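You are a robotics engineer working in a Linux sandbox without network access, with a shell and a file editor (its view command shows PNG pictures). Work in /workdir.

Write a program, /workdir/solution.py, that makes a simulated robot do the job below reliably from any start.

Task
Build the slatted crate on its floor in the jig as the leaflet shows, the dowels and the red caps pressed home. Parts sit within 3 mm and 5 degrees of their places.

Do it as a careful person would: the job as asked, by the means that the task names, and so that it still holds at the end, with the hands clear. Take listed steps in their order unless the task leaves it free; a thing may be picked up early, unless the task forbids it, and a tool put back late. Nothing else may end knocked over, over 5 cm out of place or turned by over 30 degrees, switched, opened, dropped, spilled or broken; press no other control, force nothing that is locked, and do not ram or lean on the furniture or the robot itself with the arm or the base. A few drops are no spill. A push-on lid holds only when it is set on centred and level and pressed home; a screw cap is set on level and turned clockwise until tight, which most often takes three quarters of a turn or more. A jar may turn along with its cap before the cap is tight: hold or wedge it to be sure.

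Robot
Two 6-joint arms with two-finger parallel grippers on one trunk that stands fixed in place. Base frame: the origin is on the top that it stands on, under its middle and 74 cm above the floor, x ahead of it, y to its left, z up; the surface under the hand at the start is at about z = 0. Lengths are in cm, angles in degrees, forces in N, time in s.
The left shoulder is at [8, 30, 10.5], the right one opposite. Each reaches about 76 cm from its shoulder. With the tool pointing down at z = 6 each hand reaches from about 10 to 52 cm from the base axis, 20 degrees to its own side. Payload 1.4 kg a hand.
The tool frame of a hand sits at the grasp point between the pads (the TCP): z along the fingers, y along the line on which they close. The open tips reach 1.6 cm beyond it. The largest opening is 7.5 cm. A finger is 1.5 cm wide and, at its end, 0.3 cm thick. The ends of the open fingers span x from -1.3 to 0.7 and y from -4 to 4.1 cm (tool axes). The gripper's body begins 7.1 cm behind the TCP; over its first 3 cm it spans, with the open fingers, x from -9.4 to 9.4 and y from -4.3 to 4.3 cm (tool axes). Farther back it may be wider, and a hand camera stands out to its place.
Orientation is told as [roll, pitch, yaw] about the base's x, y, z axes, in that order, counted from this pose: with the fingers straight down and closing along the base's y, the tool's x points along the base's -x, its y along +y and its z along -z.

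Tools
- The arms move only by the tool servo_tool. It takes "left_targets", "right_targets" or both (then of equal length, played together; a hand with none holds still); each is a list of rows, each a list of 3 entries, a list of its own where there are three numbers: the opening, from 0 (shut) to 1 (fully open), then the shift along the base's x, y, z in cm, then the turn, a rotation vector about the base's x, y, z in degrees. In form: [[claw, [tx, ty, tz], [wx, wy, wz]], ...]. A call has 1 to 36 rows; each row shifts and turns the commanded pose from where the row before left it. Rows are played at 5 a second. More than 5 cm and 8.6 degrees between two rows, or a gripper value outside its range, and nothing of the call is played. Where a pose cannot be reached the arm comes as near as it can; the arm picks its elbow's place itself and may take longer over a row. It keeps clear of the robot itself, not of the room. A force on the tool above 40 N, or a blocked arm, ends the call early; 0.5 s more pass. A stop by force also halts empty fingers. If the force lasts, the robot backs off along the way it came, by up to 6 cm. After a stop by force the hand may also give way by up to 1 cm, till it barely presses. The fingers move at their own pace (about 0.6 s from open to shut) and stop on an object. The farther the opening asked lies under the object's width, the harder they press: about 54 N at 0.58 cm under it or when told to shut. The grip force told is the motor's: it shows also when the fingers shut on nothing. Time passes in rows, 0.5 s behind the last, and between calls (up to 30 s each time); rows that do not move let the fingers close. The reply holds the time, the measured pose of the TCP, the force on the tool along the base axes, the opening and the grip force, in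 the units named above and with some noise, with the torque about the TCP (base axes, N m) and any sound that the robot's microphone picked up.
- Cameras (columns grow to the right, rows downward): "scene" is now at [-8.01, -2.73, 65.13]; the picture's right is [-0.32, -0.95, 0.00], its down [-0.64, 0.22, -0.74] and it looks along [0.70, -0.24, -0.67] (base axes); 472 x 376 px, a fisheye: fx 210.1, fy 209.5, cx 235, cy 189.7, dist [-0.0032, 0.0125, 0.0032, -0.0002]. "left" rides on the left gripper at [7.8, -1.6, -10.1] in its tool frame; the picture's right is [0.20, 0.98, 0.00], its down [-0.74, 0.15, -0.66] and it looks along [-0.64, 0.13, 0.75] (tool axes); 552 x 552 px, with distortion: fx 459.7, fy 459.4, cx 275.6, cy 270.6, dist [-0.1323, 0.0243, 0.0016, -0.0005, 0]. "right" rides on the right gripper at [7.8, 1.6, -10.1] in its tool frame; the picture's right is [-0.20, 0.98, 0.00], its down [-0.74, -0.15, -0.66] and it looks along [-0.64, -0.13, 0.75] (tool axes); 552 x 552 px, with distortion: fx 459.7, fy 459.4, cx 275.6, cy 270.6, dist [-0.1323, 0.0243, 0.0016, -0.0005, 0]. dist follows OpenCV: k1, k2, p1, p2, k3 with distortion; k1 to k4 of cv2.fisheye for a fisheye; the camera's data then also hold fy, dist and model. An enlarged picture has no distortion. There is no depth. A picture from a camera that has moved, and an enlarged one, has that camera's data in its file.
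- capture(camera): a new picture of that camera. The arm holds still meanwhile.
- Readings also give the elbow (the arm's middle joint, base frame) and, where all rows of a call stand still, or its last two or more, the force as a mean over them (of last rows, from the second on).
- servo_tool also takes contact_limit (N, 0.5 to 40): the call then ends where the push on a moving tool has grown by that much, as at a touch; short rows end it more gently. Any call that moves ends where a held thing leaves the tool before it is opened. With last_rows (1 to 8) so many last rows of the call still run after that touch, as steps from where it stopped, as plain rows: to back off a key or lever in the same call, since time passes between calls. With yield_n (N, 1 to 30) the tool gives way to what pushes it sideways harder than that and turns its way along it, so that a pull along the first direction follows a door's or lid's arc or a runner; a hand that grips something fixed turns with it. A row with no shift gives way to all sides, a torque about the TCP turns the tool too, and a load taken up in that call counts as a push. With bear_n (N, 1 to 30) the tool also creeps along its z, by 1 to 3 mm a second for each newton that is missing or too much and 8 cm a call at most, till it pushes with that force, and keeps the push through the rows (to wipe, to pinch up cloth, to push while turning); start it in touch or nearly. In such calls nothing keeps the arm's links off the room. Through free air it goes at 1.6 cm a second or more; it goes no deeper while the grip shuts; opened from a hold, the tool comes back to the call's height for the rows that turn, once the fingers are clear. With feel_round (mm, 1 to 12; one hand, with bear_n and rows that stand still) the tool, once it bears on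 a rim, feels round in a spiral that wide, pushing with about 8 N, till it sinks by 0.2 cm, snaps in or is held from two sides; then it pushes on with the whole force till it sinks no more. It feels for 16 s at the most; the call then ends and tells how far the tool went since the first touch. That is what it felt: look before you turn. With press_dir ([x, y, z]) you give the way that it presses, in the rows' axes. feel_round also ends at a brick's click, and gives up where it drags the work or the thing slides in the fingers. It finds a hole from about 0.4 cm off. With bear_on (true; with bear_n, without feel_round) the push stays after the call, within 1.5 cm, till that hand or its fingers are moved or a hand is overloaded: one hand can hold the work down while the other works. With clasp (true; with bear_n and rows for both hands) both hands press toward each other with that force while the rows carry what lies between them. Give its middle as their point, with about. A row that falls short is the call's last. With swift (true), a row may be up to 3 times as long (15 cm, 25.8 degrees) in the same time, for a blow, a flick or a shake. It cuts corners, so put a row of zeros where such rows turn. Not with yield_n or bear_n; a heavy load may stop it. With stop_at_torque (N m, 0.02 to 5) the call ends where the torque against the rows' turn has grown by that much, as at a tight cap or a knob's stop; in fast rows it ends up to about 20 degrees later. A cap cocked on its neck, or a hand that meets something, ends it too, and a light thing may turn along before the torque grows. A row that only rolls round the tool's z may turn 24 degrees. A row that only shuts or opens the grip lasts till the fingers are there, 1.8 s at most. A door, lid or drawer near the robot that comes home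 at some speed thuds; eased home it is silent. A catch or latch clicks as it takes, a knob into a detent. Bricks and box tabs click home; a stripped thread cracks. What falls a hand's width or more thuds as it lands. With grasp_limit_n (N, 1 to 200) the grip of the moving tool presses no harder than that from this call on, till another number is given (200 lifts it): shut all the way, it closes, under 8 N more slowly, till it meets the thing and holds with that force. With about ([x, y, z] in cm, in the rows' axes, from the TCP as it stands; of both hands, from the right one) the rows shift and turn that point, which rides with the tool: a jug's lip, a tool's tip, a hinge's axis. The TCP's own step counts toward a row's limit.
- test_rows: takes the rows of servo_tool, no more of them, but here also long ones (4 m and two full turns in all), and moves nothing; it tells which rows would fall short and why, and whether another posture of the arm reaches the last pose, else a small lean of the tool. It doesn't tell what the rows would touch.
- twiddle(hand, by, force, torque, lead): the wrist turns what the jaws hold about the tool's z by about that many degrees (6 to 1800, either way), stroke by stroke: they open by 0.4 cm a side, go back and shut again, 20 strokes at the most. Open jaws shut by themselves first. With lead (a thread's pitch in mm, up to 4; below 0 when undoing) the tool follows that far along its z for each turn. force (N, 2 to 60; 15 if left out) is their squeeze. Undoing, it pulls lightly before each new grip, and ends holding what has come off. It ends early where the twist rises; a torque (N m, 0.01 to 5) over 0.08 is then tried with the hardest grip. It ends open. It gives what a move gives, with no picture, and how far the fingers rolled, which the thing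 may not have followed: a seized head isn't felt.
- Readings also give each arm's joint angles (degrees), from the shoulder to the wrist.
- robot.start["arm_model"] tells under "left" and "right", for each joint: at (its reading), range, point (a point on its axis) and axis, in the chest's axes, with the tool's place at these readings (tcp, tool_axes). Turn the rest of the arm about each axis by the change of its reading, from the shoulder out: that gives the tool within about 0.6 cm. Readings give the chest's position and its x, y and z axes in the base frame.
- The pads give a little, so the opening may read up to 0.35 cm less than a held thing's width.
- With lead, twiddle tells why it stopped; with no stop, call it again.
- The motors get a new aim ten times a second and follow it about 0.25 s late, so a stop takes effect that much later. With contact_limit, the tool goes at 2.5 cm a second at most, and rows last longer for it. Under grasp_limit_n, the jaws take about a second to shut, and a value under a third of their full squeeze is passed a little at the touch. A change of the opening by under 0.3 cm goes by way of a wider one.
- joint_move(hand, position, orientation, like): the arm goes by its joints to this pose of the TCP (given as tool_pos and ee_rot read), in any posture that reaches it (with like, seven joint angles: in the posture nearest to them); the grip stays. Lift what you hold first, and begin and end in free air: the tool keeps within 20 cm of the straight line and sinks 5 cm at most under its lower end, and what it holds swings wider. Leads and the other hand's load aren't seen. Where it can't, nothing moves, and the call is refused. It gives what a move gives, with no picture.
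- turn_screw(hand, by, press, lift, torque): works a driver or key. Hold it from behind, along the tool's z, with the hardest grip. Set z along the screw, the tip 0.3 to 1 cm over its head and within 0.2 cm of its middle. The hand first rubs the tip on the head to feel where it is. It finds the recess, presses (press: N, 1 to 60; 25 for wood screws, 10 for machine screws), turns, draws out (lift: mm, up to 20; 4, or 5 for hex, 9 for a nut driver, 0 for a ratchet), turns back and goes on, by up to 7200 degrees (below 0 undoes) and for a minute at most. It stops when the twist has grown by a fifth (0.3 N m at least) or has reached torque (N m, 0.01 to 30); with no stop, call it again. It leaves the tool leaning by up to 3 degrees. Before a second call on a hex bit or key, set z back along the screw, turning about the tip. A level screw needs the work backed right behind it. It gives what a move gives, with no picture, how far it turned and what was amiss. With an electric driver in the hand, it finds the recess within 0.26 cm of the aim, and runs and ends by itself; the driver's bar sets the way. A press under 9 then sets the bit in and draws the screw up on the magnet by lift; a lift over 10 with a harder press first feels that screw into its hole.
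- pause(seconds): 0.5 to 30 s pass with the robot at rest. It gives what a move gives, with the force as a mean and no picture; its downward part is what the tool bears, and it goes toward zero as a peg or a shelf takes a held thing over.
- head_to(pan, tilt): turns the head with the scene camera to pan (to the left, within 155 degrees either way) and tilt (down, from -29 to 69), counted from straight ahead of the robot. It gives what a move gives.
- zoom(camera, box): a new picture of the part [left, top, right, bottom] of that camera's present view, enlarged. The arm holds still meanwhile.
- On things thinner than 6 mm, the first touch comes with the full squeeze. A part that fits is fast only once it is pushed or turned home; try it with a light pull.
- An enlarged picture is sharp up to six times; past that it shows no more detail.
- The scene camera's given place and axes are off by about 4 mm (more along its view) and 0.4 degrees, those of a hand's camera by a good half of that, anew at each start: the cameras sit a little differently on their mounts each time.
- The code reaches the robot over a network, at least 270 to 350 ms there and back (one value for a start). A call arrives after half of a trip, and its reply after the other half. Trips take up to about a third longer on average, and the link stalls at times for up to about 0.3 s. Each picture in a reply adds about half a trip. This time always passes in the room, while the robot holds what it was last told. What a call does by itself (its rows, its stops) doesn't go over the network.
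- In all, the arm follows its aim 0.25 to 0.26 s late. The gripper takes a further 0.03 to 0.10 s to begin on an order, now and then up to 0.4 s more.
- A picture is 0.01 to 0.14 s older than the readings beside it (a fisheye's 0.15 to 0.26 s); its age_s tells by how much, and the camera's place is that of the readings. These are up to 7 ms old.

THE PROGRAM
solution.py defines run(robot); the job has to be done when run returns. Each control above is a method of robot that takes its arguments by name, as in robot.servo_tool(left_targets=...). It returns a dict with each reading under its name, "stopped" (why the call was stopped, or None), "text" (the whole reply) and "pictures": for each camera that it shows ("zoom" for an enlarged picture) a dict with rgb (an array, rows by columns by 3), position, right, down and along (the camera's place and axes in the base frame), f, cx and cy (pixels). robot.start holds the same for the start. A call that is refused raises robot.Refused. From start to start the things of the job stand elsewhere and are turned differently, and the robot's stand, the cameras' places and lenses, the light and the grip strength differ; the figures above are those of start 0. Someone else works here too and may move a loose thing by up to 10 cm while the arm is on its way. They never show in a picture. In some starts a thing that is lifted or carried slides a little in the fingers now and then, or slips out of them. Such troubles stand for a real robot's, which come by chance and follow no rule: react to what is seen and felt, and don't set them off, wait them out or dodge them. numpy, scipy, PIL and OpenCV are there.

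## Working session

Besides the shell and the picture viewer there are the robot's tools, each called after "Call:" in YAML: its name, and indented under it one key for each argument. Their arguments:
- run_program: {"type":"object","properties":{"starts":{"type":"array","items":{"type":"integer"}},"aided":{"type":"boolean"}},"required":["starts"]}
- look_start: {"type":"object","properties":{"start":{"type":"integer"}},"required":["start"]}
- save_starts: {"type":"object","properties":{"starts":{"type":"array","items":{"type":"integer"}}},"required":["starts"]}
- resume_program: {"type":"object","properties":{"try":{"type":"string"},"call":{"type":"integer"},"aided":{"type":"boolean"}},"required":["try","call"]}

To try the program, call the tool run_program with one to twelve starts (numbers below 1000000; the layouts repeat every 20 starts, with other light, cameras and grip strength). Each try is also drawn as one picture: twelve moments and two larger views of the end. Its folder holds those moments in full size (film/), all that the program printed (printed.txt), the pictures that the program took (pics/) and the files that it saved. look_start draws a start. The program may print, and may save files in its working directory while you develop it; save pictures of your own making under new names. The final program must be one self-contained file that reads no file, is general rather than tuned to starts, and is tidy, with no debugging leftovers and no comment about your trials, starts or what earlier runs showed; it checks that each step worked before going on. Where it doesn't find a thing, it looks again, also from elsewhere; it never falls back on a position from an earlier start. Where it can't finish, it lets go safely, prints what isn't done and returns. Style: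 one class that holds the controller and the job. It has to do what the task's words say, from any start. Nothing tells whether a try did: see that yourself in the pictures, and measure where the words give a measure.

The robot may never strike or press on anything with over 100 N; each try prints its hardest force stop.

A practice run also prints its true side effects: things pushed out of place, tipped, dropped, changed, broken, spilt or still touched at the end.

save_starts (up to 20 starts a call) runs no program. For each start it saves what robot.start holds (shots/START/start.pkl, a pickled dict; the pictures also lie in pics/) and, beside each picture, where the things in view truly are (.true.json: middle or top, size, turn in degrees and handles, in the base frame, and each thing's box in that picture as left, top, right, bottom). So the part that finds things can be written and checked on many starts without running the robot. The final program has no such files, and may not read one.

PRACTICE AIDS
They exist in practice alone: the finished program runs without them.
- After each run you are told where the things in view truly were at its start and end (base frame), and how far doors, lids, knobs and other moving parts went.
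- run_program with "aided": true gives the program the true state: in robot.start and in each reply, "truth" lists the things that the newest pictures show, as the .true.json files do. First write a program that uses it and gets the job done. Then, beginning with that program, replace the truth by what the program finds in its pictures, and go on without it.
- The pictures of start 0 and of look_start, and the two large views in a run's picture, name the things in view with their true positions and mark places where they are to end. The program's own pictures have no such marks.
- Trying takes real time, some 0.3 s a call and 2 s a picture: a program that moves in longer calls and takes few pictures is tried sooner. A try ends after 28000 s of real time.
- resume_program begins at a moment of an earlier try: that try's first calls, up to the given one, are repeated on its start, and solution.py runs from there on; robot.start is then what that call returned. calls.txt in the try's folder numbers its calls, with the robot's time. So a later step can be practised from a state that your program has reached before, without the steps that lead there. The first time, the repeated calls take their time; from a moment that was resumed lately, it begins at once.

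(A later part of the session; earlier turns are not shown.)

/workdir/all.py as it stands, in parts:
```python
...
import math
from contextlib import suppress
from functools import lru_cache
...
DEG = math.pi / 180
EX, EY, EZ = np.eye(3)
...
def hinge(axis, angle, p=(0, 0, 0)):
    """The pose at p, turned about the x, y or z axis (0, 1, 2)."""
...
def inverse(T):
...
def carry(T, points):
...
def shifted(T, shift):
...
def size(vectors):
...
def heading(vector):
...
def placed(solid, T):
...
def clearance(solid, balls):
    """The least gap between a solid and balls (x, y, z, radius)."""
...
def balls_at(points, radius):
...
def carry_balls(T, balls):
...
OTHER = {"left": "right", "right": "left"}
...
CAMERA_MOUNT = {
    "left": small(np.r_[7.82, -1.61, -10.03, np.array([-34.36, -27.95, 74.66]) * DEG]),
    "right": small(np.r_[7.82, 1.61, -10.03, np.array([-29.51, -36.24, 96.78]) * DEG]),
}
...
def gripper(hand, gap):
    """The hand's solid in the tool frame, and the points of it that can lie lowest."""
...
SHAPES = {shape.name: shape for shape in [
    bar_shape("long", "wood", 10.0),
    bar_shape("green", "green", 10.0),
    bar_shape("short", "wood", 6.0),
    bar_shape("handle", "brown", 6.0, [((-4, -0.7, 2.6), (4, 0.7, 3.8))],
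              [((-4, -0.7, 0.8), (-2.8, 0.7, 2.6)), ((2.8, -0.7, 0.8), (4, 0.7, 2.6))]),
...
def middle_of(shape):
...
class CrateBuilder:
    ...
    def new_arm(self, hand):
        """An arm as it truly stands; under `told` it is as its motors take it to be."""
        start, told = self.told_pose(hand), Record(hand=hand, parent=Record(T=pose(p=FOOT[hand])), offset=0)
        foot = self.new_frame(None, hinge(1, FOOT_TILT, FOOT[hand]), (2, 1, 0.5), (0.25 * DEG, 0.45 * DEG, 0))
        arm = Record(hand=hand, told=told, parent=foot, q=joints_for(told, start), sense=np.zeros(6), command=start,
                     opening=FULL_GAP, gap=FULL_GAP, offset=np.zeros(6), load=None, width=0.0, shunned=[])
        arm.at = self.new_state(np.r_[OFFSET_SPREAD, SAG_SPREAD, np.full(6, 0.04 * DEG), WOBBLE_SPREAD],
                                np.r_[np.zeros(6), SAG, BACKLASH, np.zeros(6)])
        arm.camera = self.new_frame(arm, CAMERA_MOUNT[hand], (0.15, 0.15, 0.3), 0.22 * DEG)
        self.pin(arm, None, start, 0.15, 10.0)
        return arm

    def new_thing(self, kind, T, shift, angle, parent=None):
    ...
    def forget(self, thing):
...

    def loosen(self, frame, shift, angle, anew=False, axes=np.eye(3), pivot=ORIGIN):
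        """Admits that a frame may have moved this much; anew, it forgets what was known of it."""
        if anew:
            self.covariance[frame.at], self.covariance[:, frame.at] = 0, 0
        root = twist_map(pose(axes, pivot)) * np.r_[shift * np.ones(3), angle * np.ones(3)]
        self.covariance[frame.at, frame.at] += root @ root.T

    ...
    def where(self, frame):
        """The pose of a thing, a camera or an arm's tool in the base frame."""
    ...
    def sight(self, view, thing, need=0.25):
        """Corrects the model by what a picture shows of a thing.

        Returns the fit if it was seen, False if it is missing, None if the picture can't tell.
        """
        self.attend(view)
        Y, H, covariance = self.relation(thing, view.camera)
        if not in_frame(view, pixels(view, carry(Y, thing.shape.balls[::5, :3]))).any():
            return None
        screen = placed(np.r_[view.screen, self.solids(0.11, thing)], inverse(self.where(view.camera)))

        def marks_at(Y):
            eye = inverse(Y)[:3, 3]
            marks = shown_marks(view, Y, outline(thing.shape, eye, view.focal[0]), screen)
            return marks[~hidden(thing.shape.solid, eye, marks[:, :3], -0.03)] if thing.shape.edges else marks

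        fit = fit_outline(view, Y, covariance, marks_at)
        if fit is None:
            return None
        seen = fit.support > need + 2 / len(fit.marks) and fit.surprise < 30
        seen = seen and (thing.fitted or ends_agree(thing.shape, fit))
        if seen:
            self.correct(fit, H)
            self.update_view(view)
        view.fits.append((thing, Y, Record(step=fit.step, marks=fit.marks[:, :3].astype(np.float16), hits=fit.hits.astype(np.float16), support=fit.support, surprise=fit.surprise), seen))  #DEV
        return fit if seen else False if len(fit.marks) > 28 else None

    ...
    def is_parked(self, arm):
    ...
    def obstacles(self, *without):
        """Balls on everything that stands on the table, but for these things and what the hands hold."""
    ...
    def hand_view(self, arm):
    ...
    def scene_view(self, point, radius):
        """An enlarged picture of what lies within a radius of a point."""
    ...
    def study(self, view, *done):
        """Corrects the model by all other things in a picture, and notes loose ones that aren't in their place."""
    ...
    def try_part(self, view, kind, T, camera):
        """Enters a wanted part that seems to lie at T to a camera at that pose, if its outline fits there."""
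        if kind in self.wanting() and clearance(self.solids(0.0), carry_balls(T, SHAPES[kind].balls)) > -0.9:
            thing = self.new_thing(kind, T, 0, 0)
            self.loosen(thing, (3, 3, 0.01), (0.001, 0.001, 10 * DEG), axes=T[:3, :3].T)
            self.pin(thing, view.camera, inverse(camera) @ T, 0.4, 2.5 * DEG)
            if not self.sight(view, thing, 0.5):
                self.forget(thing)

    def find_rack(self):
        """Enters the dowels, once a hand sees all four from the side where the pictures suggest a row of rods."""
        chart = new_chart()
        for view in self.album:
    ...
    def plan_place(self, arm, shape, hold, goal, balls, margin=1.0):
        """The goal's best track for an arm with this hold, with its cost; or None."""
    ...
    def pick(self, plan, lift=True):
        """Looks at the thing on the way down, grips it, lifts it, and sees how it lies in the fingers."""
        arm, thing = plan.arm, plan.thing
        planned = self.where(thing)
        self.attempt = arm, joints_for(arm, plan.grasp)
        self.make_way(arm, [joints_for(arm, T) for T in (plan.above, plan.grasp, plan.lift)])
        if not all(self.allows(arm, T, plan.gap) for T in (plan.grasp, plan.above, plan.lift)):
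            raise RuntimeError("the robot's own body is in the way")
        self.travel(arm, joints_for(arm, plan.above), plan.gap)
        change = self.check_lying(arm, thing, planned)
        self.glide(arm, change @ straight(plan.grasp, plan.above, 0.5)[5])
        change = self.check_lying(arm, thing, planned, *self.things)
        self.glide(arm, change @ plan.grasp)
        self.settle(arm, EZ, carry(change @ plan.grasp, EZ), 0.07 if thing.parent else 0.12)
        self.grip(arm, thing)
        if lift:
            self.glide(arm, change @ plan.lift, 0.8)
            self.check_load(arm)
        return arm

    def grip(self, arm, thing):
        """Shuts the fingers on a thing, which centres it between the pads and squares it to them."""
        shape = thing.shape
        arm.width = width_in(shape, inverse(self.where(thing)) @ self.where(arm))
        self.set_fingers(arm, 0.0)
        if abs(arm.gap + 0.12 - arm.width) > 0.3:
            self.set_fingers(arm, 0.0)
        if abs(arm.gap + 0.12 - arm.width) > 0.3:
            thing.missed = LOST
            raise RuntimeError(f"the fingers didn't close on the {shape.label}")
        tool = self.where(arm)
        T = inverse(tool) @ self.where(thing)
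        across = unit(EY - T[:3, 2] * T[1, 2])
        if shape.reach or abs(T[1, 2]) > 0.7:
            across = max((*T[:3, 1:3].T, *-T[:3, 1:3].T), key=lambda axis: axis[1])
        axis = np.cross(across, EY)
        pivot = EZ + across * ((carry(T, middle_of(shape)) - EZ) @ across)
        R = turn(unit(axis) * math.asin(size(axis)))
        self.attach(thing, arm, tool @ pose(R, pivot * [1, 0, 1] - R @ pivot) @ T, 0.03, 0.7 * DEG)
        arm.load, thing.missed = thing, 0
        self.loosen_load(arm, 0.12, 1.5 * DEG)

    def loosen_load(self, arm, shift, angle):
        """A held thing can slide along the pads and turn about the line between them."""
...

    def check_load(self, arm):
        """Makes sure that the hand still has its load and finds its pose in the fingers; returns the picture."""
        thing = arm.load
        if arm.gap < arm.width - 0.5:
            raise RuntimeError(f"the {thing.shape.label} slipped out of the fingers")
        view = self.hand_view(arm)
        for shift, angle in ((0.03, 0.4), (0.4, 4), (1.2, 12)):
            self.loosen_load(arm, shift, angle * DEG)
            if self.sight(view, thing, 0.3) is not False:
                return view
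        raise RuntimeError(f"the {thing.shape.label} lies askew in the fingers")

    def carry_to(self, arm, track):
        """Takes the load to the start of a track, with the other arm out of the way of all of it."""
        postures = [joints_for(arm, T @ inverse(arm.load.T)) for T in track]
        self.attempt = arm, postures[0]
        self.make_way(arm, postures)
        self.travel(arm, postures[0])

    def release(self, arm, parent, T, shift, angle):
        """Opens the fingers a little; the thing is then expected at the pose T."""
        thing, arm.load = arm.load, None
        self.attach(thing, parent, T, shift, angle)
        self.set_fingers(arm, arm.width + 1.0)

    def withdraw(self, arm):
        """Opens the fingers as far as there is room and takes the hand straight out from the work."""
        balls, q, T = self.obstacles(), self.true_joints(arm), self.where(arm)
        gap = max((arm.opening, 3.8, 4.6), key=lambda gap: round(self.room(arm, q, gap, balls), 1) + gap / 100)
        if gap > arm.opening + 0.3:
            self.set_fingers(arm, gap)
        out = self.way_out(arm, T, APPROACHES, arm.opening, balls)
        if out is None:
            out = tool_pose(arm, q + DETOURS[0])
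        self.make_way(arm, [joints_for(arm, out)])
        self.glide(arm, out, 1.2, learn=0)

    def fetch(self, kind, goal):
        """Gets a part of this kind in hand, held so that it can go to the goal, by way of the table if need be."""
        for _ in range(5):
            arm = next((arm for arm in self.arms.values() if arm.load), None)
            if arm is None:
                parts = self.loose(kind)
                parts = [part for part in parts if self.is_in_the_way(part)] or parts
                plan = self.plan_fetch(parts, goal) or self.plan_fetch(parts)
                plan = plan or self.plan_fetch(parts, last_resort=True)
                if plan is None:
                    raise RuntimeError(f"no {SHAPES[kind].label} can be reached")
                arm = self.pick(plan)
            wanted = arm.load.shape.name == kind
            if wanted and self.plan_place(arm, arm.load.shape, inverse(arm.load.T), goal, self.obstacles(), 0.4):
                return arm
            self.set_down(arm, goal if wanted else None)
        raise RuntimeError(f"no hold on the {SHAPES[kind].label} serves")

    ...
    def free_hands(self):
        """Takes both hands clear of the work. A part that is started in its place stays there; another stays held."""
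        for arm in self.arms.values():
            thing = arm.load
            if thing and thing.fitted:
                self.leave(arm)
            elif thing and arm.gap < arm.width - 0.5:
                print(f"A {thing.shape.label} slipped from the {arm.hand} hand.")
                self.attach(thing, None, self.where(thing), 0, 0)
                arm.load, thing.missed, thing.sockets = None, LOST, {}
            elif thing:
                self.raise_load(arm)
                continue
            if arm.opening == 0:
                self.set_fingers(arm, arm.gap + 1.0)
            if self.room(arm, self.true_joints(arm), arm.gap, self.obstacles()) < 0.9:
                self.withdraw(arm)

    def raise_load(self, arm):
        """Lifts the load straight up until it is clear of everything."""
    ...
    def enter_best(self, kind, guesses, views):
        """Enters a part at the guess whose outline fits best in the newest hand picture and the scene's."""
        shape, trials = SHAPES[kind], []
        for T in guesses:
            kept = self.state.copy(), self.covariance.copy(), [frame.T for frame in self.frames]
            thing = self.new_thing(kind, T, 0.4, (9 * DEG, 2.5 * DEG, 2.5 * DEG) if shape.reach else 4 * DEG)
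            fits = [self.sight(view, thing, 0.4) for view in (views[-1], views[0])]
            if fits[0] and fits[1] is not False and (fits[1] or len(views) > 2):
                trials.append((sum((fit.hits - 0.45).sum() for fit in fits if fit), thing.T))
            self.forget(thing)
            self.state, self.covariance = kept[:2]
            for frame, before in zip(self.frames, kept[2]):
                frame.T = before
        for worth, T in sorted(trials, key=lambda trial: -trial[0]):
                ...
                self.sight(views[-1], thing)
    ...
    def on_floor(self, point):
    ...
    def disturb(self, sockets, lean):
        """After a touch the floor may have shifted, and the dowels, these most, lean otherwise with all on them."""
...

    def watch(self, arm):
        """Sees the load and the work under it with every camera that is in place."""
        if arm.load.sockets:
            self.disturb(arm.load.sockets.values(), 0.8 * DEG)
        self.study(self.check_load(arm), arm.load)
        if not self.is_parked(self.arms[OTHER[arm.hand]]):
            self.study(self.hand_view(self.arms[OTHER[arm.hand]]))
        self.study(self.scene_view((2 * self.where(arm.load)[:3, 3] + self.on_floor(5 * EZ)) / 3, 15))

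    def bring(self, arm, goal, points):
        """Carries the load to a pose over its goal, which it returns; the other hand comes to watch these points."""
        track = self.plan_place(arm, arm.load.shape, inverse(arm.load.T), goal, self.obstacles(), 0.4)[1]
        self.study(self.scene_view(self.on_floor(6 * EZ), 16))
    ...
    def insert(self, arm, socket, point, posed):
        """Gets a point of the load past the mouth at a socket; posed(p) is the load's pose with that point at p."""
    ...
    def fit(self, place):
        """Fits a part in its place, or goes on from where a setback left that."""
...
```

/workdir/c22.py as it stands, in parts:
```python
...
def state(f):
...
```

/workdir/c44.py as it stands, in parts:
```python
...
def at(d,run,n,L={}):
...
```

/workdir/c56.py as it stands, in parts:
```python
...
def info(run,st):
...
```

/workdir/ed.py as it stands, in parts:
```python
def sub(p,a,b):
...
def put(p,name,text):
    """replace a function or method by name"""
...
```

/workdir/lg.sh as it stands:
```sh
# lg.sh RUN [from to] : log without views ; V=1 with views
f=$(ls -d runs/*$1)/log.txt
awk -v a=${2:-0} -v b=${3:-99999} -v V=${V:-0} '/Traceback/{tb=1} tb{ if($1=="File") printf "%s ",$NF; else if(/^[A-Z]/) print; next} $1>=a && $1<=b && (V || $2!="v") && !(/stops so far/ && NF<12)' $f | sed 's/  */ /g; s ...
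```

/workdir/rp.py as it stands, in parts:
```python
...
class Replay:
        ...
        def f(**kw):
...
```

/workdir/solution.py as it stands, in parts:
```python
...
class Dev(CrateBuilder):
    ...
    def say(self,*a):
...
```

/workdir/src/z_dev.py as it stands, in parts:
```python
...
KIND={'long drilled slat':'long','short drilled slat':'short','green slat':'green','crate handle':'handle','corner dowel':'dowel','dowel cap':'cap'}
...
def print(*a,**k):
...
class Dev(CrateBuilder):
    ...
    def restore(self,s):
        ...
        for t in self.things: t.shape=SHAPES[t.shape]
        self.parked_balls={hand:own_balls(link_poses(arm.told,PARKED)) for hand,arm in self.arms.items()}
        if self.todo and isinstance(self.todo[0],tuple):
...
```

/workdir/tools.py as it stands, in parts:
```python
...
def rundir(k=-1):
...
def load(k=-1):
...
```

View /workdir/v/a.png

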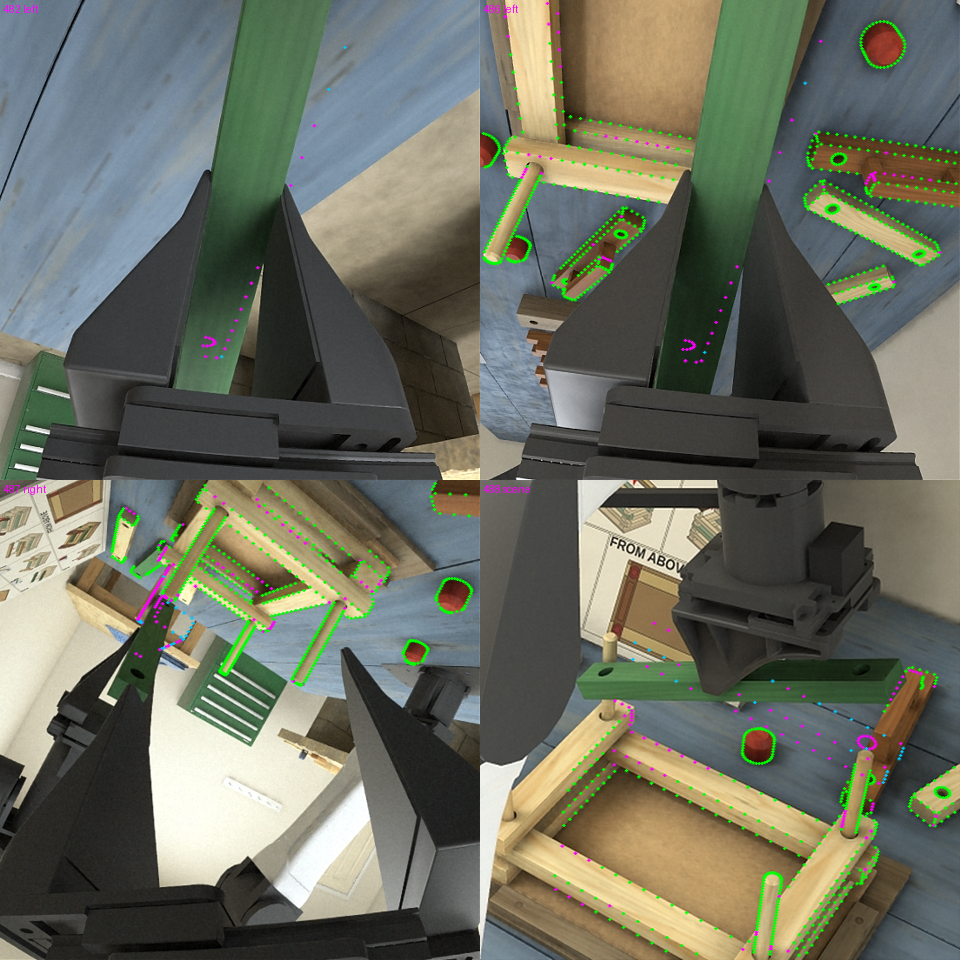

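```bash
cd /workdir && python vv.py 022_start314 719 723 724 725 size=400 cols=4; cat > c62.py <<'E'
from rp import *
import collections
R=collections.defaultdict(list)
for r in sorted(sum((glob.glob(f'runs/{p}*') for p in sys.argv[1:]),[])):
    L={e[0]:e for e in pickle.load(open(r+'/log.pkl','rb'))}; V=pickle.load(open(r+'/views.pkl','rb'))
    for n,k,c,F in V:
        if c=='scene': continue
        rd=next(L[m][3] for m in range(n,-1,-1) if 'left_tool_pos' in L[m][3]); g=rd[c+'_finger_gap']
        if not(0.6<g<2.45 and rd[c+'_gripper_force']>15): continue
        tcp=carry(inverse(CAMERA_MOUNT[c]),[[0,0,1]]); H=[f for f in F if clearance(placed(SHAPES[f[0]].solid,f[5]),balls_at(tcp,0))<.5]
        if not H: R['none'].append((r[-3:],n,g)); continue
        R[H[0][0]].append((r[-3:],n,len(H),len(H[0][2]),float(H[0][3].mean()),float(H[-1][3].mean()),H[-1][4]))
print('none',len(R['none']),R.pop('none')[:40])
for k,v in R.items():
    a=np.array([x[2:] for x in v],float); print(k,len(v),'marks',np.percentile(a[:,1],[0,5,50,100]),'support',np.percentile(a[:,2],[1,5,10,25,50]).round(2))
    bad=collections.defaultdict(list)
    for x in v:
        if x[4]<.45 or not x[6]: bad[x[0]].append(f'{x[1]}:{x[3]}m{x[4]*100:.0f}>{x[5]*100:.0f}'+'X'*(not x[6]))
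    for r,b in bad.items(): print('   ',r,len(b),' '.join(b[:7]))
E
python c62.py 021 022;  python - <<'E'
import pickle
L=pickle.load(open('/workdir/runs/022_start314/log.pkl','rb'))
for n,c,kw,r,_ in L[709:726]:
    print(n,c,r.get('stopped'),r.get('left_finger_gap'),[ (t['centre'],t.get('yaw'),t.get('tilt')) for t in r.get('truth',[]) if t['name']=='short drilled slat' and (t['centre'][0]<20 or t['centre'][2]>9)])
E
```

```text
none 29 [('301', 90, 0.87), ('301', 97, 0.87), ('301', 103, 0.87), ('301', 107, 0.87), ('301', 108, 0.87), ('304', 1238, 2.25), ('305', 832, 2.36), ('306', 985, 2.28), ('308', 294, 2.3), ('308', 298, 2.3), ('308', 306, 2.3), ('308', 311, 2.3), ('308', 318, 2.3), ('308', 323, 2.3), ('308', 482, 2.3), ('308', 485, 2.3), ('308', 490, 2.3), ('308', 494, 2.3), ('308', 497, 2.3), ('308', 501, 2.3), ('314', 740, 2.31), ('314', 749, 2.31), ('314', 758, 2.31), ('314', 767, 2.31), ('314', 772, 2.31), ('314', 777, 2.31), ('314', 784, 2.31), ('314', 793, 2.31), ('314', 802, 2.28)]
dowel 311 marks [27.  33.5 63.  73. ] support [0.33 0.44 0.51 0.6  0.67]
    303 9 279:65m44>44 288:46m33>20X 292:65m45>45 301:65m43>43 306:46m33>22X 310:65m43>43 314:66m44>44
    304 3 253:64m44>44 266:43m43>43 267:46m45>45
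    306 1 323:37m42>42
    311 7 257:63m40>40 266:64m41>41 273:45m30>28X 277:64m40>40 286:64m36>36 290:46m27>25X 305:45m44>44
long 324 marks [13. 18. 27. 44.] support [0.45 0.54 0.61 0.7  0.77]
    317 1 774:14m29>29X
    306 2 717:27m40>40 725:28m39>39
short 356 marks [27.   33.75 51.   67.  ] support [0.23 0.38 0.44 0.52 0.61]
    301 2 591:50m43>43 612:49m44>44
    304 9 386:49m17>53 457:51m42>42 466:51m44>44 485:52m44>44 503:55m42>42 680:54m35>35 685:53m42>42
    305 1 390:57m18>67
    306 6 664:41m39>39 669:41m38>38 673:42m34>39 682:39m39>39 688:39m39>39 695:39m38>38
    309 10 375:56m44>44 380:57m41>41 395:57m43>43 401:57m44>44 883:61m42>42 888:58m43>43 893:50m42>42
    314 7 710:30m33>60 719:31m27>28X 723:36m33>37 732:31m24>39 811:30m22>58 820:36m26>49 829:44m22>44
    318 6 641:65m37>37 649:64m37>37 653:65m37>37 656:65m37>37 661:64m37>37 666:63m37>37
green 196 marks [19. 20. 27. 44.] support [0.05 0.07 0.09 0.63 0.73]
    309 34 482:25m9>9X 486:25m11>11X 494:25m14>14X 503:25m6>6X 512:26m7>7X 521:25m12>12X 530:26m5>5X
handle 166 marks [49. 55. 66. 91.] support [0.23 0.33 0.43 0.5  0.53]
    301 5 780:50m17>21X 787:58m31>33 794:73m31>34 801:80m32>41 803:81m45>45
    305 6 836:60m27>30X 840:69m30>38 849:59m38>38 853:70m34>34 856:70m33>33 861:70m33>33
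    313 1 757:89m13>52
    318 5 835:89m35>35 840:88m39>39 846:88m40>40 852:88m42>42 860:87m42>42
    319 1 743:57m31>54
cap 243 marks [12. 15. 23. 35.] support [0.68 0.72 0.73 0.77 0.82]
709 servo_tool None 2.31 [([4.3, -18.5, 2.7], 165.0, 14)]
710 capture None None [([4.3, -18.5, 2.7], 165.0, 14)]
711 zoom None None [([4.3, -18.5, 2.7], 165.0, 14)]
712 servo_tool stopped in row 6 (left hand): the force on the tool passed its limit at 40 N (the readings are from after the stop); the commanded pose is now the measured one 2.35 [([6.2, -17.6, 3.1], 170.0, 16)]
713 servo_tool None 2.35 [([5.9, -17.5, 3.2], 170.0, 17)]
714 zoom None None [([5.9, -17.5, 3.2], 170.0, 17)]
715 servo_tool None 2.35 [([34.8, 25.5, 15.8], -31.0, 13)]
716 servo_tool None 2.35 [([34.6, 29.8, 15.4], -6.0, 14)]
717 servo_tool None 2.35 [([34.6, 29.8, 15.4], -5.0, 13)]
718 servo_tool None 2.35 [([34.6, 29.8, 15.4], -5.0, 13)]
719 capture None None [([34.7, 29.8, 15.4], -5.0, 13)]
720 servo_tool None 2.35 [([33.9, 29.3, 15.3], -7.0, 12)]
721 zoom None None [([33.9, 29.3, 15.3], -7.0, 12)]
722 servo_tool None 2.35 [([34.7, 29.9, 15.4], -5.0, 13)]
723 capture None None [([34.7, 29.9, 15.4], -5.0, 13)]
724 capture None None [([34.7, 29.9, 15.4], -5.0, 13)]
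725 zoom None None [([34.7, 29.9, 15.4], -5.0, 13)]
```

View /workdir/v/a.png

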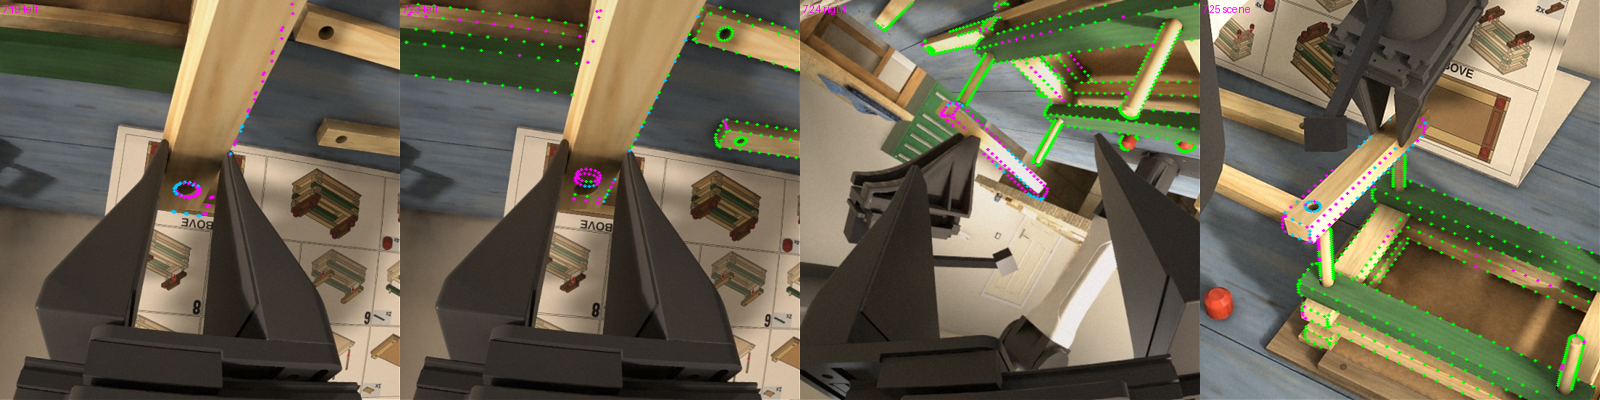

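```bash
cd /workdir && cat > c63.py <<'E'
from rp import *
import re
O=[]
for r in sorted(sum((glob.glob(f'runs/{p}*') for p in sys.argv[1:]),[])):
    L=pickle.load(open(r+'/log.pkl','rb'))
    for l in open(r+'/log.txt'):
        m=re.match(r'(\d+) pick (\w+) (long|short|green|handle) \[(.*?)\].* at \[(.*?)\] pitch/roll \[(.*?)\]',l)
        if not m: continue
        n=int(m[1]); h=m[2]; at=np.array(m[5].split(),float); pr=np.array(m[6].split(),float)
        k=next((k for k in range(n+1,min(n+20,len(L)-1)) if L[k][3].get(h+'_finger_gap',9)<2.5),None)
        if k is None or 'truth' not in L[k+1][3] or h+'_tool_pos' not in L[k+1][3]: continue
        R=L[k+1][3]; c=[t for t in R['truth'] if KIND.get(t['name'])==m[3]]
        if not c: continue
        t=min(c,key=lambda t:size(np.array(t['centre'])-R[h+'_tool_pos']))
        O.append((abs(round(at[0])),m[3],t['tilt'],r[-3:],n,pr[0],pr[1]))
import collections
D=collections.defaultdict(list)
for o in O: D[o[:2]].append(o)
for k in sorted(D): print(k,len(D[k]),[o[2:] for o in D[k] if o[2]>1])
E
python c63.py 018 021 022 024; W=200 sh lg.sh 022_start314 695 712 | grep -v "would fall"
```

```text
(0, 'green') 34 [(5, '205', 627, np.float64(25.0), np.float64(0.0)), (4, '216', 581, np.float64(30.0), np.float64(0.0)), (2, '218', 1202, np.float64(14.9), np.float64(-6.1)), (5, '305', 538, np.float64(25.0), np.float64(0.0)), (5, '308', 511, np.float64(10.0), np.float64(-0.0)), (25, '309', 471, np.float64(10.0), np.float64(-0.0)), (5, '309', 783, np.float64(15.0), np.float64(0.0)), (5, '315', 551, np.float64(30.0), np.float64(0.0))]
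(0, 'handle') 23 [(10, '208', 848, np.float64(10.0), np.float64(-6.1)), (16, '216', 1094, np.float64(39.0), np.float64(-12.1)), (6, '317', 849, np.float64(20.0), np.float64(0.0)), (6, '303', 873, np.float64(15.0), np.float64(-0.1)), (5, '304', 856, np.float64(15.0), np.float64(-0.0)), (5, '304', 867, np.float64(10.0), np.float64(-0.3)), (6, '305', 819, np.float64(9.6), np.float64(-16.9)), (8, '308', 775, np.float64(14.9), np.float64(-6.1)), (6, '314', 1016, np.float64(15.0), np.float64(0.0))]
(0, 'long') 58 [(2, '218', 501, np.float64(30.0), np.float64(0.0)), (5, '305', 676, np.float64(20.0), np.float64(0.1)), (5, '305', 723, np.float64(25.0), np.float64(0.0)), (6, '308', 690, np.float64(15.0), np.float64(6.0)), (6, '309', 934, np.float64(9.8), np.float64(12.1)), (10, '313', 697, np.float64(9.8), np.float64(12.0)), (5, '314', 965, np.float64(15.1), np.float64(0.1)), (7, '319', 692, np.float64(9.9), np.float64(6.4))]
(0, 'short') 70 [(31, '204', 369, np.float64(10.0), np.float64(-0.0)), (16, '205', 420, np.float64(10.0), np.float64(0.1)), (6, '214', 558, np.float64(10.0), np.float64(0.1)), (30, '304', 373, np.float64(10.0), np.float64(0.0)), (17, '305', 379, np.float64(10.0), np.float64(0.0)), (9, '309', 362, np.float64(10.0), np.float64(-0.0)), (7, '309', 868, np.float64(28.6), np.float64(17.1)), (7, '311', 430, np.float64(15.0), np.float64(6.0)), (6, '314', 529, np.float64(10.0), np.float64(0.0)), (5, '315', 454, np.float64(19.9), np.float64(-6.0))]
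(1, 'green') 3 []
(1, 'handle') 6 [(5, '319', 773, np.float64(35.0), np.float64(-0.0))]
(1, 'long') 7 [(5, '216', 1001, np.float64(35.0), np.float64(0.2)), (6, '303', 729, np.float64(35.0), np.float64(0.1))]
(1, 'short') 6 [(5, '217', 734, np.float64(40.0), np.float64(-0.1)), (12, '301', 579, np.float64(34.7), np.float64(-6.2)), (5, '317', 637, np.float64(40.0), np.float64(-0.1))]
(2, 'green') 6 [(6, '217', 641, np.float64(10.0), np.float64(0.0)), (6, '317', 545, np.float64(10.0), np.float64(0.0))]
(2, 'handle') 3 [(9, '301', 769, np.float64(19.0), np.float64(-17.1)), (8, '311', 885, np.float64(15.0), np.float64(-6.1))]
(2, 'long') 16 [(5, '216', 806, np.float64(25.1), np.float64(0.0))]
(2, 'short') 1 []
(3, 'handle') 2 []
(3, 'short') 3 [(8, '204', 612, np.float64(34.2), np.float64(12.0)), (10, '208', 659, np.float64(39.7), np.float64(-6.0)), (5, '304', 670, np.float64(33.3), np.float64(17.0))]
(4, 'green') 1 [(5, '208', 566, np.float64(15.0), np.float64(0.0))]
(4, 'long') 5 [(5, '208', 381, np.float64(15.0), np.float64(0.4)), (7, '208', 747, np.float64(19.9), np.float64(6.0))]
(4, 'short') 2 [(14, '314', 697, np.float64(24.9), np.float64(-6.0))]
(5, 'long') 2 [(18, '217', 846, np.float64(34.2), np.float64(12.1)), (7, '317', 751, np.float64(33.1), np.float64(17.6))]
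(5, 'short') 2 [(12, '306', 653, np.float64(37.9), np.float64(-17.1)), (5, '308', 596, np.float64(40.0), np.float64(-0.0))]
(6, 'green') 1 [(6, '208', 516, np.float64(-25.0), np.float64(0.0))]
(6, 'handle') 1 [(5, '313', 792, np.float64(20.0), np.float64(-0.0))]
(6, 'long') 5 [(5, '208', 319, np.float64(-25.0), np.float64(-0.0))]
(8, 'green') 1 []
(8, 'long') 3 [(6, '208', 702, np.float64(-14.9), np.float64(0.3)), (5, '217', 783, np.float64(-14.9), np.float64(0.0))]
696 ! ['every row is in reach']
697 ! ['every row is in reach']
697 slow plan_fetch 6
697 pick left short [4.4 -18.4 0.8] cost 3.7 gap 3.6 at [-3.6 0.1 1.5] pitch/roll [24.9 -6. ] q [92. 46. 63. 70. 63. -102.]
700 ! ['every row is in reach']
701 ! ['every row is in reach']
702 ! ['every row is in reach']
712 ! ['stops so far: 1, the hardest at 40 N', 'stopped in row 6 (left hand): the force on the tool passed its limit at 40 N (the readings are from after the stop); the commanded pose is now the measu
712 SETBACK the left arm stopped (stopped in row 6 (left hand): the force on the tool passed its limit at 40 N (the readings are from after the stop); the commanded pose is now the measured one) @ fit
```

```bash
cd /workdir && cat > /tmp/e4.py <<'E'
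import sys; sys.path.insert(0,'/workdir')
from ed import *
sub('a_','from contextlib import suppress','from contextlib import contextmanager, suppress')
sub('k_','''    def loosen(self, frame,''','''    @contextmanager
    def supposing(self):
        """What is entered in the model meanwhile is taken back afterwards."""
        kept = self.state.copy(), self.covariance.copy(), list(self.frames), list(self.things)
        poses = [frame.T for frame in self.frames]
        try:
            yield
        finally:
            self.state, self.covariance, self.frames, self.things = kept
            for frame, T in zip(self.frames, poses):
                frame.T = T

    def loosen(self, frame,''')
sub('k_','''        return fit if seen else False if len(fit.marks) > 28 else None''','''        in_hand = thing.parent is view.camera.parent
        return fit if seen else False if len(fit.marks) > 28 or in_hand else None''')
sub('k_','load=None, width=0.0, shunned=[])','load=None, width=0.0,\n                     mishaps=0, shunned=[])')
sub('o_','''            kept = self.state.copy(), self.covariance.copy(), [frame.T for frame in self.frames]
            thing = self.new_thing(kind, T, 0.4, (9 * DEG, 2.5 * DEG, 2.5 * DEG) if shape.reach else 4 * DEG)
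            fits = [self.sight(view, thing, 0.4) for view in (views[-1], views[0])]
''','''            with self.supposing():
                thing = self.new_thing(kind, T, 0.4, (9 * DEG, 2.5 * DEG, 2.5 * DEG) if shape.reach else 4 * DEG)
                fits = [self.sight(view, thing, 0.4) for view in (views[-1], views[0])]
''')
sub('o_','''            self.forget(thing)
            self.state, self.covariance = kept[:2]
            for frame, before in zip(self.frames, kept[2]):
                frame.T = before
''','')
put('n_','loosen_load','''    def loosen_load(self, arm, shift, angle, skew=1 / 15):
        """A held thing can slide along the pads and turn about the line between them, and by a share of that askew."""
        self.loosen(arm.load, (shift, 0.003, shift), (angle * skew, angle, angle * skew),
                    axes=arm.load.T[:3, :3].T, pivot=carry(inverse(arm.load.T), 0.7 * EZ))
''')
put('n_','check_load','''    def check_load(self, arm):
        """Makes sure that the hand still has its load and finds its pose in the fingers; returns the picture."""
        thing = arm.load
        if arm.gap < arm.width - 0.5:
            raise RuntimeError(f"the {thing.shape.label} slipped out of the fingers")
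        view = self.hand_view(arm)
        self.loosen_load(arm, 0.03, 0.4 * DEG)
        if self.sight(view, thing, 0.33) is False:
            self.find_in_hand(arm, self.outside_views(arm) + [view])
        return view

    def outside_views(self, arm):
        """Pictures of a hand's load and what is under it, by the other hand if it is out and by the scene camera."""
        other, point, work = self.arms[OTHER[arm.hand]], self.where(arm.load)[:3, 3], self.on_floor(5 * EZ)
        views = [] if self.is_parked(other) else [self.hand_view(other)]
        return views + [self.scene_view(point + (work - point) / max(3, size(work - point) / 5), 15)]

    def find_in_hand(self, arm, views):
        """Finds by these pictures how a load lies that may have slid or turned far in the fingers."""
        thing, worths = arm.load, {}

        def worth(angle):
            if angle is not None:
                thing.T = hinge(1, angle * DEG, EZ) @ shifted(thing.T, -EZ)
                self.loosen(thing, 0.03, 0.3 * DEG, anew=True)
                self.loosen_load(arm, 0.5, 3 * DEG, 0.6)
            fits = [self.sight(view, thing, 0.33) for view in views]
            return sum((fit.hits - 0.33).sum() for fit in fits if fit)

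        for angle in (None, *range(-54, 55, 6)):
            with self.supposing():
                worths[angle] = worth(angle) * (1.2 if angle is None else 1 - abs(angle) / 300)
        self.say("  in hand", {angle: round(value) for angle, value in worths.items() if value > 1})  #DEV
        if worth(max(worths, key=worths.get)) < 4:
            raise RuntimeError(f"the {thing.shape.label} lies askew in the fingers")
''')
put('p_','watch','''    def watch(self, arm):
        """Sees the load and the work under it with every camera that is in place."""
        load = arm.load
        if load.sockets:
            self.disturb(load.sockets.values(), 0.8 * DEG)
        own = self.study(self.check_load(arm), load)
        views = self.outside_views(arm)
        seen = [self.sight(self.study(view, load), load, 0.35) for view in views]
        self.say("    v load", [fit and round(fit.support, 2) for fit in seen])  #DEV
        if False in seen and not any(seen):
            self.find_in_hand(arm, views + [own])
''')
sub('n_','arm.load, thing.missed = thing, 0','arm.load, arm.mishaps, thing.missed = thing, 0, 0')
sub('o_','''                self.raise_load(arm)
''','''                arm.mishaps += 1
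                self.raise_load(arm)
''')
sub('n_','''            wanted = arm.load.shape.name == kind
            if wanted and self.plan_place(arm, arm.load.shape, inverse(arm.load.T), goal, self.obstacles(), 0.4):
''','''            wanted, hold = arm.load.shape.name == kind, inverse(arm.load.T)
            if wanted and arm.mishaps < 2 and self.plan_place(arm, SHAPES[kind], hold, goal, self.obstacles(), 0.4):
''')
sub('z_','''        self.parked_balls=''','''        for a in self.arms.values(): a.__dict__.setdefault('mishaps',0)
        self.parked_balls=''')
E
python /tmp/e4.py; W=230 sh lg.sh 022_start304 668 722 | grep -v "would fall" | grep -v settled; cat c56.py | head -20
```

```text
670 home 0 [np.float64(0.76), np.float64(0.88), np.float64(0.64)] [-0.8 0.6 -0.2] [-0.8 0.8 -0. ]
670 fit [('short', [1, 3], 4.8)] === t 1180.0 real 1951
670 pick left short [48.2 -16.7 0.8] cost 5.9 gap 3.6 at [-2.6 0.2 1.8] pitch/roll [33.3 17. ] q [50. 60. 45. 41. 105. 49.]
687 insert left
691 line_up [-0.2 -0.2 -0.2] [-0.1 -0.1 0.2]
692 feed [0.3 -0.1 1.1] [-1.4, 0.0, 1.8]
693 entered 1 [-0. -0.6 -5.3]
693 insert left
702 line_up [-0.9 -1. -0.5] [1.2 -0.7 -0.5]
708 feed [3.6 -2.1 2.2] [-1.0, -1.1, 5.0]
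709 feed [3.6 -2.2 0.8] [2.2, -1.4, 4.8]
712 entered 3 [0.1 -2.9 -5.8]
712 entered 1 [-0.8 -0.3 -10.4]
714 ! ['stops so far: 5, the hardest at 50 N', 'stopped in row 8 (left hand): the force on the tool passed its limit at 50 N (the readings are from after the stop); the commanded pose is now the measured one']
714 SETBACK the left arm stopped (stopped in row 8 (left hand): the force on the tool passed its limit at 50 N (the readings are from after the stop); the commanded pose is now the measured one) @ fit drive_home let_down glide fol
717 fit [('short', [1, 3], 4.8)] === t 1269.9 real 2205
720 home 0 [None, np.float64(0.77), np.float64(0.69)] [2.2 -2.7 -0.2] [2.3 -2.1 -0.1]
720 fit [('long', [0, 1], 6.4)] === t 1269.9 real 2209
720 pick left long [33.5 53.1 0.8] cost 2.9 gap 4.4 at [0.2 0. 1.2] pitch/roll [10.1 0.1] q [-40. 24. 100. 51. 99. 54.]
from c44 import *
np.set_printoptions(precision=1,suppress=True,linewidth=200)
def info(run,st):
    d=state(rundir(run)+f'/state{st}.pkl')
    for a in d.arms.values():
        T=d.where(a); print(run,st,a.hand,'tcp',T[:3,3],'z',T[:3,2],'q',a.q/DEG,'phys',None if joints_for(a.told,T) is None else joints_for(a.told,T)/DEG,'F',d.reading[a.hand+'_wrist_force'],'room',round(d.room(a,d.true_joints(a),a.gap,d.obstacles(),a.load),1))
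    return d
if __name__=='__main__':
    for x in sys.argv[2:]: info(sys.argv[1],x)
```

```bash
cd /workdir && cat > /tmp/t.py <<'E'
import sys; sys.path.insert(0,'/workdir')
from c56 import *
d=info('022_start304',714); a=d.arms['left']; T=d.where(a); print('hold',inverse(a.load.T)[:3,3],np.degrees(np.arcsin(-inverse(a.load.T)[2,:2])),'bar',d.where(a.load)[:3,3])
S=placed(gripper('left',2.3).solid,T)
for t in d.things:
    if t is not a.load and t.fitted:
        B=carry_balls(d.where(t),t.shape.balls); print(t.shape.name,d.where(t)[:3,3],[round(clearance(S[k:k+1],B),1) for k in range(len(S))]) if clearance(S,B)<1.5 else 0
L=pickle.load(open('/workdir/runs/022_start304/log.pkl','rb'))
for n,c,kw,r,_ in L[709:717]:
    if c=='servo_tool': print(n,np.sum([x[1] for x in kw['left_targets']],0),len(kw['left_targets']),r['left_tool_pos'],r.get('left_wrist_force'),[ (t['centre'],t.get('yaw'),t.get('tilt')) for t in r.get('truth',[]) if t['name']=='short drilled slat' and t['centre'][2]>8])
E
python /tmp/t.py; python vv.py 022_start304 710 711 712 718 size=400 cols=4
```

```text
022_start304 714 left tcp [28.5 14.4 14.1] z [ 0.6 -0.  -0.8] q [ 42.4 -18.8 120.9  48.4 113.2  34.2] phys [ 43.2 -21.  122.3  47.3 112.8  36.8] F [-3.5, 2.1, 5.9] room -0.9
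022_start304 714 right tcp [33.7 -1.1 18.6] z [ 0.   0.8 -0.6] q [ 35.2  -5.6 109.4  36.   49.5 -80.7] phys [ 36.7  -5.4 109.6  35.5  52.5 -85.3] F [0.1, -0.1, 0.2] room 6.0
hold [-2.6  0.   1.9] [33.7  0.2] bar [31.3 14.3 12.5]
709 [-0.1 -0.1  0. ] 4 [28.45, 15.52, 15.29] [2.2, -1.4, 4.8] [([30.1, 35.0, 8.4], 0.0, 0), ([30.7, 15.0, 13.5], -179.0, 9)]
713 [ 0.2 -0.2  0.1] 7 [28.27, 15.22, 15.26] [1.6, -0.4, 4.6] [([30.1, 35.0, 8.4], 0.0, 0), ([30.5, 14.8, 13.5], -179.0, 9)]
714 [-0.1 -0.1 -4.7] 12 [28.96, 14.81, 13.88] [-3.5, 2.1, 5.9] [([30.3, 34.6, 8.4], 0.0, 0), ([31.2, 14.2, 12.3], -180.0, 8)]
715 [0. 0. 0.] 2 [28.72, 14.97, 13.85] [-1.3, 1.2, -2.0] [([30.2, 34.7, 8.4], 0.0, 0), ([30.6, 14.7, 8.4], -180.0, 0)]
716 [0. 0. 0.] 2 [28.69, 15.0, 13.82] [-2.1, 2.2, -2.8] [([30.2, 34.7, 8.4], 0.0, 0), ([30.6, 14.7, 8.4], -180.0, 0)]
```

View /workdir/v/a.png

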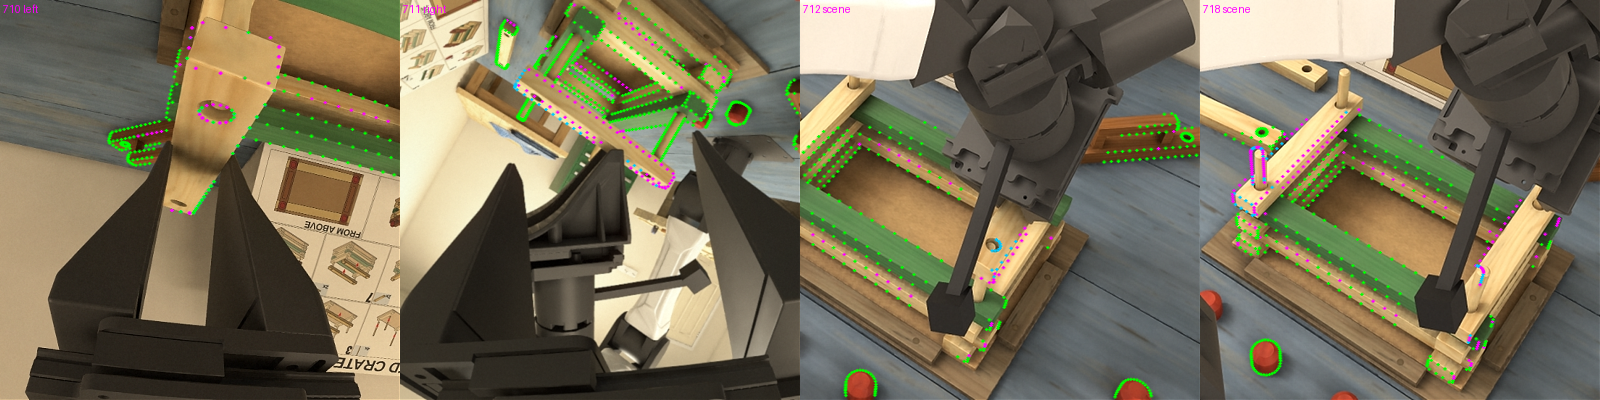

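```bash
cd /workdir && cat > c64.py <<'E'
from c56 import *
def test(run,st,ns):
    d=state(rundir(run)+f'/state{st}.pkl'); d.out=sys.stdout; a=next(a for a in d.arms.values() if a.load); t0=time.time()
    V=[at(d,run,n) for n in ns]; V=V[1:]+V[:1]
    def show():
        T=d.where(a.load); c=carry(T,middle_of(a.load.shape)); t=min((t for t in d.truth if KIND.get(t['name'])==a.load.shape.name),key=lambda t:size(c-t['centre']))
        print('  est',c,round(heading(T[:3,0])/DEG),'tilt',round(math.acos(abs(T[2,2]))/DEG,1),'true',t['centre'],t['yaw'],t['tilt'])
    print(run,ns); show()
    for v in V: CrateBuilder.study(d,v,a.load)
    try: d.find_in_hand(a,V)
    except RuntimeError as e: print(e)
    show(); print('  ',[(v.name,round(v.fits[-1][2].support,2),len(v.fits[-1][2].marks)) for v in V if v.fits[-1][0] is a.load],round(time.time()-t0,1))
if __name__=='__main__':
    test('022_start304',714,[710,711,712]); 
    test('022_start314',719,[723,724,725]); test('022_start314',719,[719,721])
    test('022_start303',288,[288,290]);test('022_start311',273,[273,275]); test('021_start301',780,[780,782]); test('022_start305',836,[836,838])
    s=min(n for n in (int(f.split('state')[1][:-4]) for f in glob.glob('runs/022_start309/state*')) if n>490); test('022_start309',s,[486,487,488]); test('022_start309',s,[486,488])
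E
python c64.py 2>&1 | sed 's/np.float64//g'
```

```text
022_start304 [710, 711, 712]
  est [30.5 14.9 13.6] 1 tilt 3.6 true [30.6, 15.0, 13.4] -179.0 8
712   in hand {None: 9, -18: 8, -12: 6, -6: 6, 0: 15, 6: 7, 12: 14, 24: 2, 30: 3, 36: 3}
  est [30.7 15.  13.3] 0 tilt 2.1 true [30.6, 15.0, 13.4] -179.0 8
   [('right', (0.53), 76), ('scene', (0.39), 22), ('left', (0.3), 60)] 2.6
022_start314 [723, 724, 725]
  est [34.6 29.8 15.6] 178 tilt 2.3 true [34.7, 29.9, 15.4] -5.0 13
725   in hand {None: 13, -6: 10, 0: 13, 6: 15, 12: 6, 18: 8, 24: 4}
  est [34.7 29.9 15.4] 175 tilt 4.2 true [34.7, 29.9, 15.4] -5.0 13
   [('right', (0.55), 46), ('scene', (0.4), 87), ('left', (0.35), 46)] 2.6
022_start314 [719, 721]
  est [33.7 29.2 15.5] 176 tilt 4.1 true [33.9, 29.3, 15.3] -7.0 12
721   in hand {None: 18, -6: 16, 0: 16, 6: 15, 12: 15, 18: 10}
  est [33.8 29.6 14.7] 175 tilt 4.2 true [33.9, 29.3, 15.3] -7.0 12
   [('scene', (0.5), 87), ('left', (0.12), 37)] 1.6
022_start303 [288, 290]
  est [ 29.3 -10.   10. ] 75 tilt 1.3 true [29.3, -10.0, 9.9] -14.0 2
290   in hand {None: 25, -18: 4, -12: 24, -6: 22, 0: 24, 6: 22, 12: 22, 18: 11, 24: 9}
  est [ 29.3 -10.   10. ] 75 tilt 1.8 true [29.3, -10.0, 9.9] -14.0 2
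   [('scene', (0.69), 58), ('right', (0.35), 61)] 1.9
022_start311 [273, 275]
  est [ 29.4 -10.   10. ] -105 tilt 2.1 true [29.4, -10.0, 9.9] -15.0 3
275   in hand {None: 28, -36: 3, -12: 6, -6: 23, 0: 24, 6: 23, 12: 19, 18: 6, 24: 8, 30: 9}
  est [29.4 -9.9 10.1] -105 tilt 2.7 true [29.4, -10.0, 9.9] -15.0 3
   [('scene', (0.74), 57), ('right', (0.35), 62)] 1.9
021_start301 [780, 782]
  est [ 36.9 -13.6   6.9] 70 tilt 17.0 true [37.1, -13.5, 7.0] 70.0 9
782   in hand {}
the handle lies askew in the fingers
  est [ 36.9 -13.5   6.8] 70 tilt 16.9 true [37.1, -13.5, 7.0] 70.0 9
   [('left', (0.21), 56)] 1.7
022_start305 [836, 838]
  est [ 35.1 -30.1  17.1] 180 tilt 0.3 true [35.2, -29.9, 17.2] 179.0 9
838   in hand {-12: 9, -6: 10, 0: 56, 6: 54, 12: 3}
  est [ 35.2 -29.9  17.2] 179 tilt 9.2 true [35.2, -29.9, 17.2] 179.0 9
   [('scene', (0.63), 107), ('right', (0.63), 76)] 2.2
022_start309 [486, 487, 488]
  est [40.1 29.7 16.1] 91 tilt 1.7 true [40.1, 29.7, 15.6] 91.0 26
488   in hand {-42: 20, -36: 35, -30: 7, -24: 36, -18: 26, -12: 29, -6: 2, 0: 3}
  est [40.1 29.7 15.6] 91 tilt 25.9 true [40.1, 29.7, 15.6] 91.0 26
   [('right', (0.71), 44), ('scene', (0.64), 71), ('left', (0.18), 15)] 2.3
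022_start309 [486, 488]
  est [40.1 29.7 16.1] 91 tilt 1.7 true [40.1, 29.7, 15.6] 91.0 26
488   in hand {-42: 20, -36: 19, -30: 20, -24: 21, -18: 21, -12: 3}
  est [40.1 29.7 15.6] 91 tilt 25.9 true [40.1, 29.7, 15.6] 91.0 26
   [('scene', (0.64), 71), ('left', (0.37), 12)] 1.4
```

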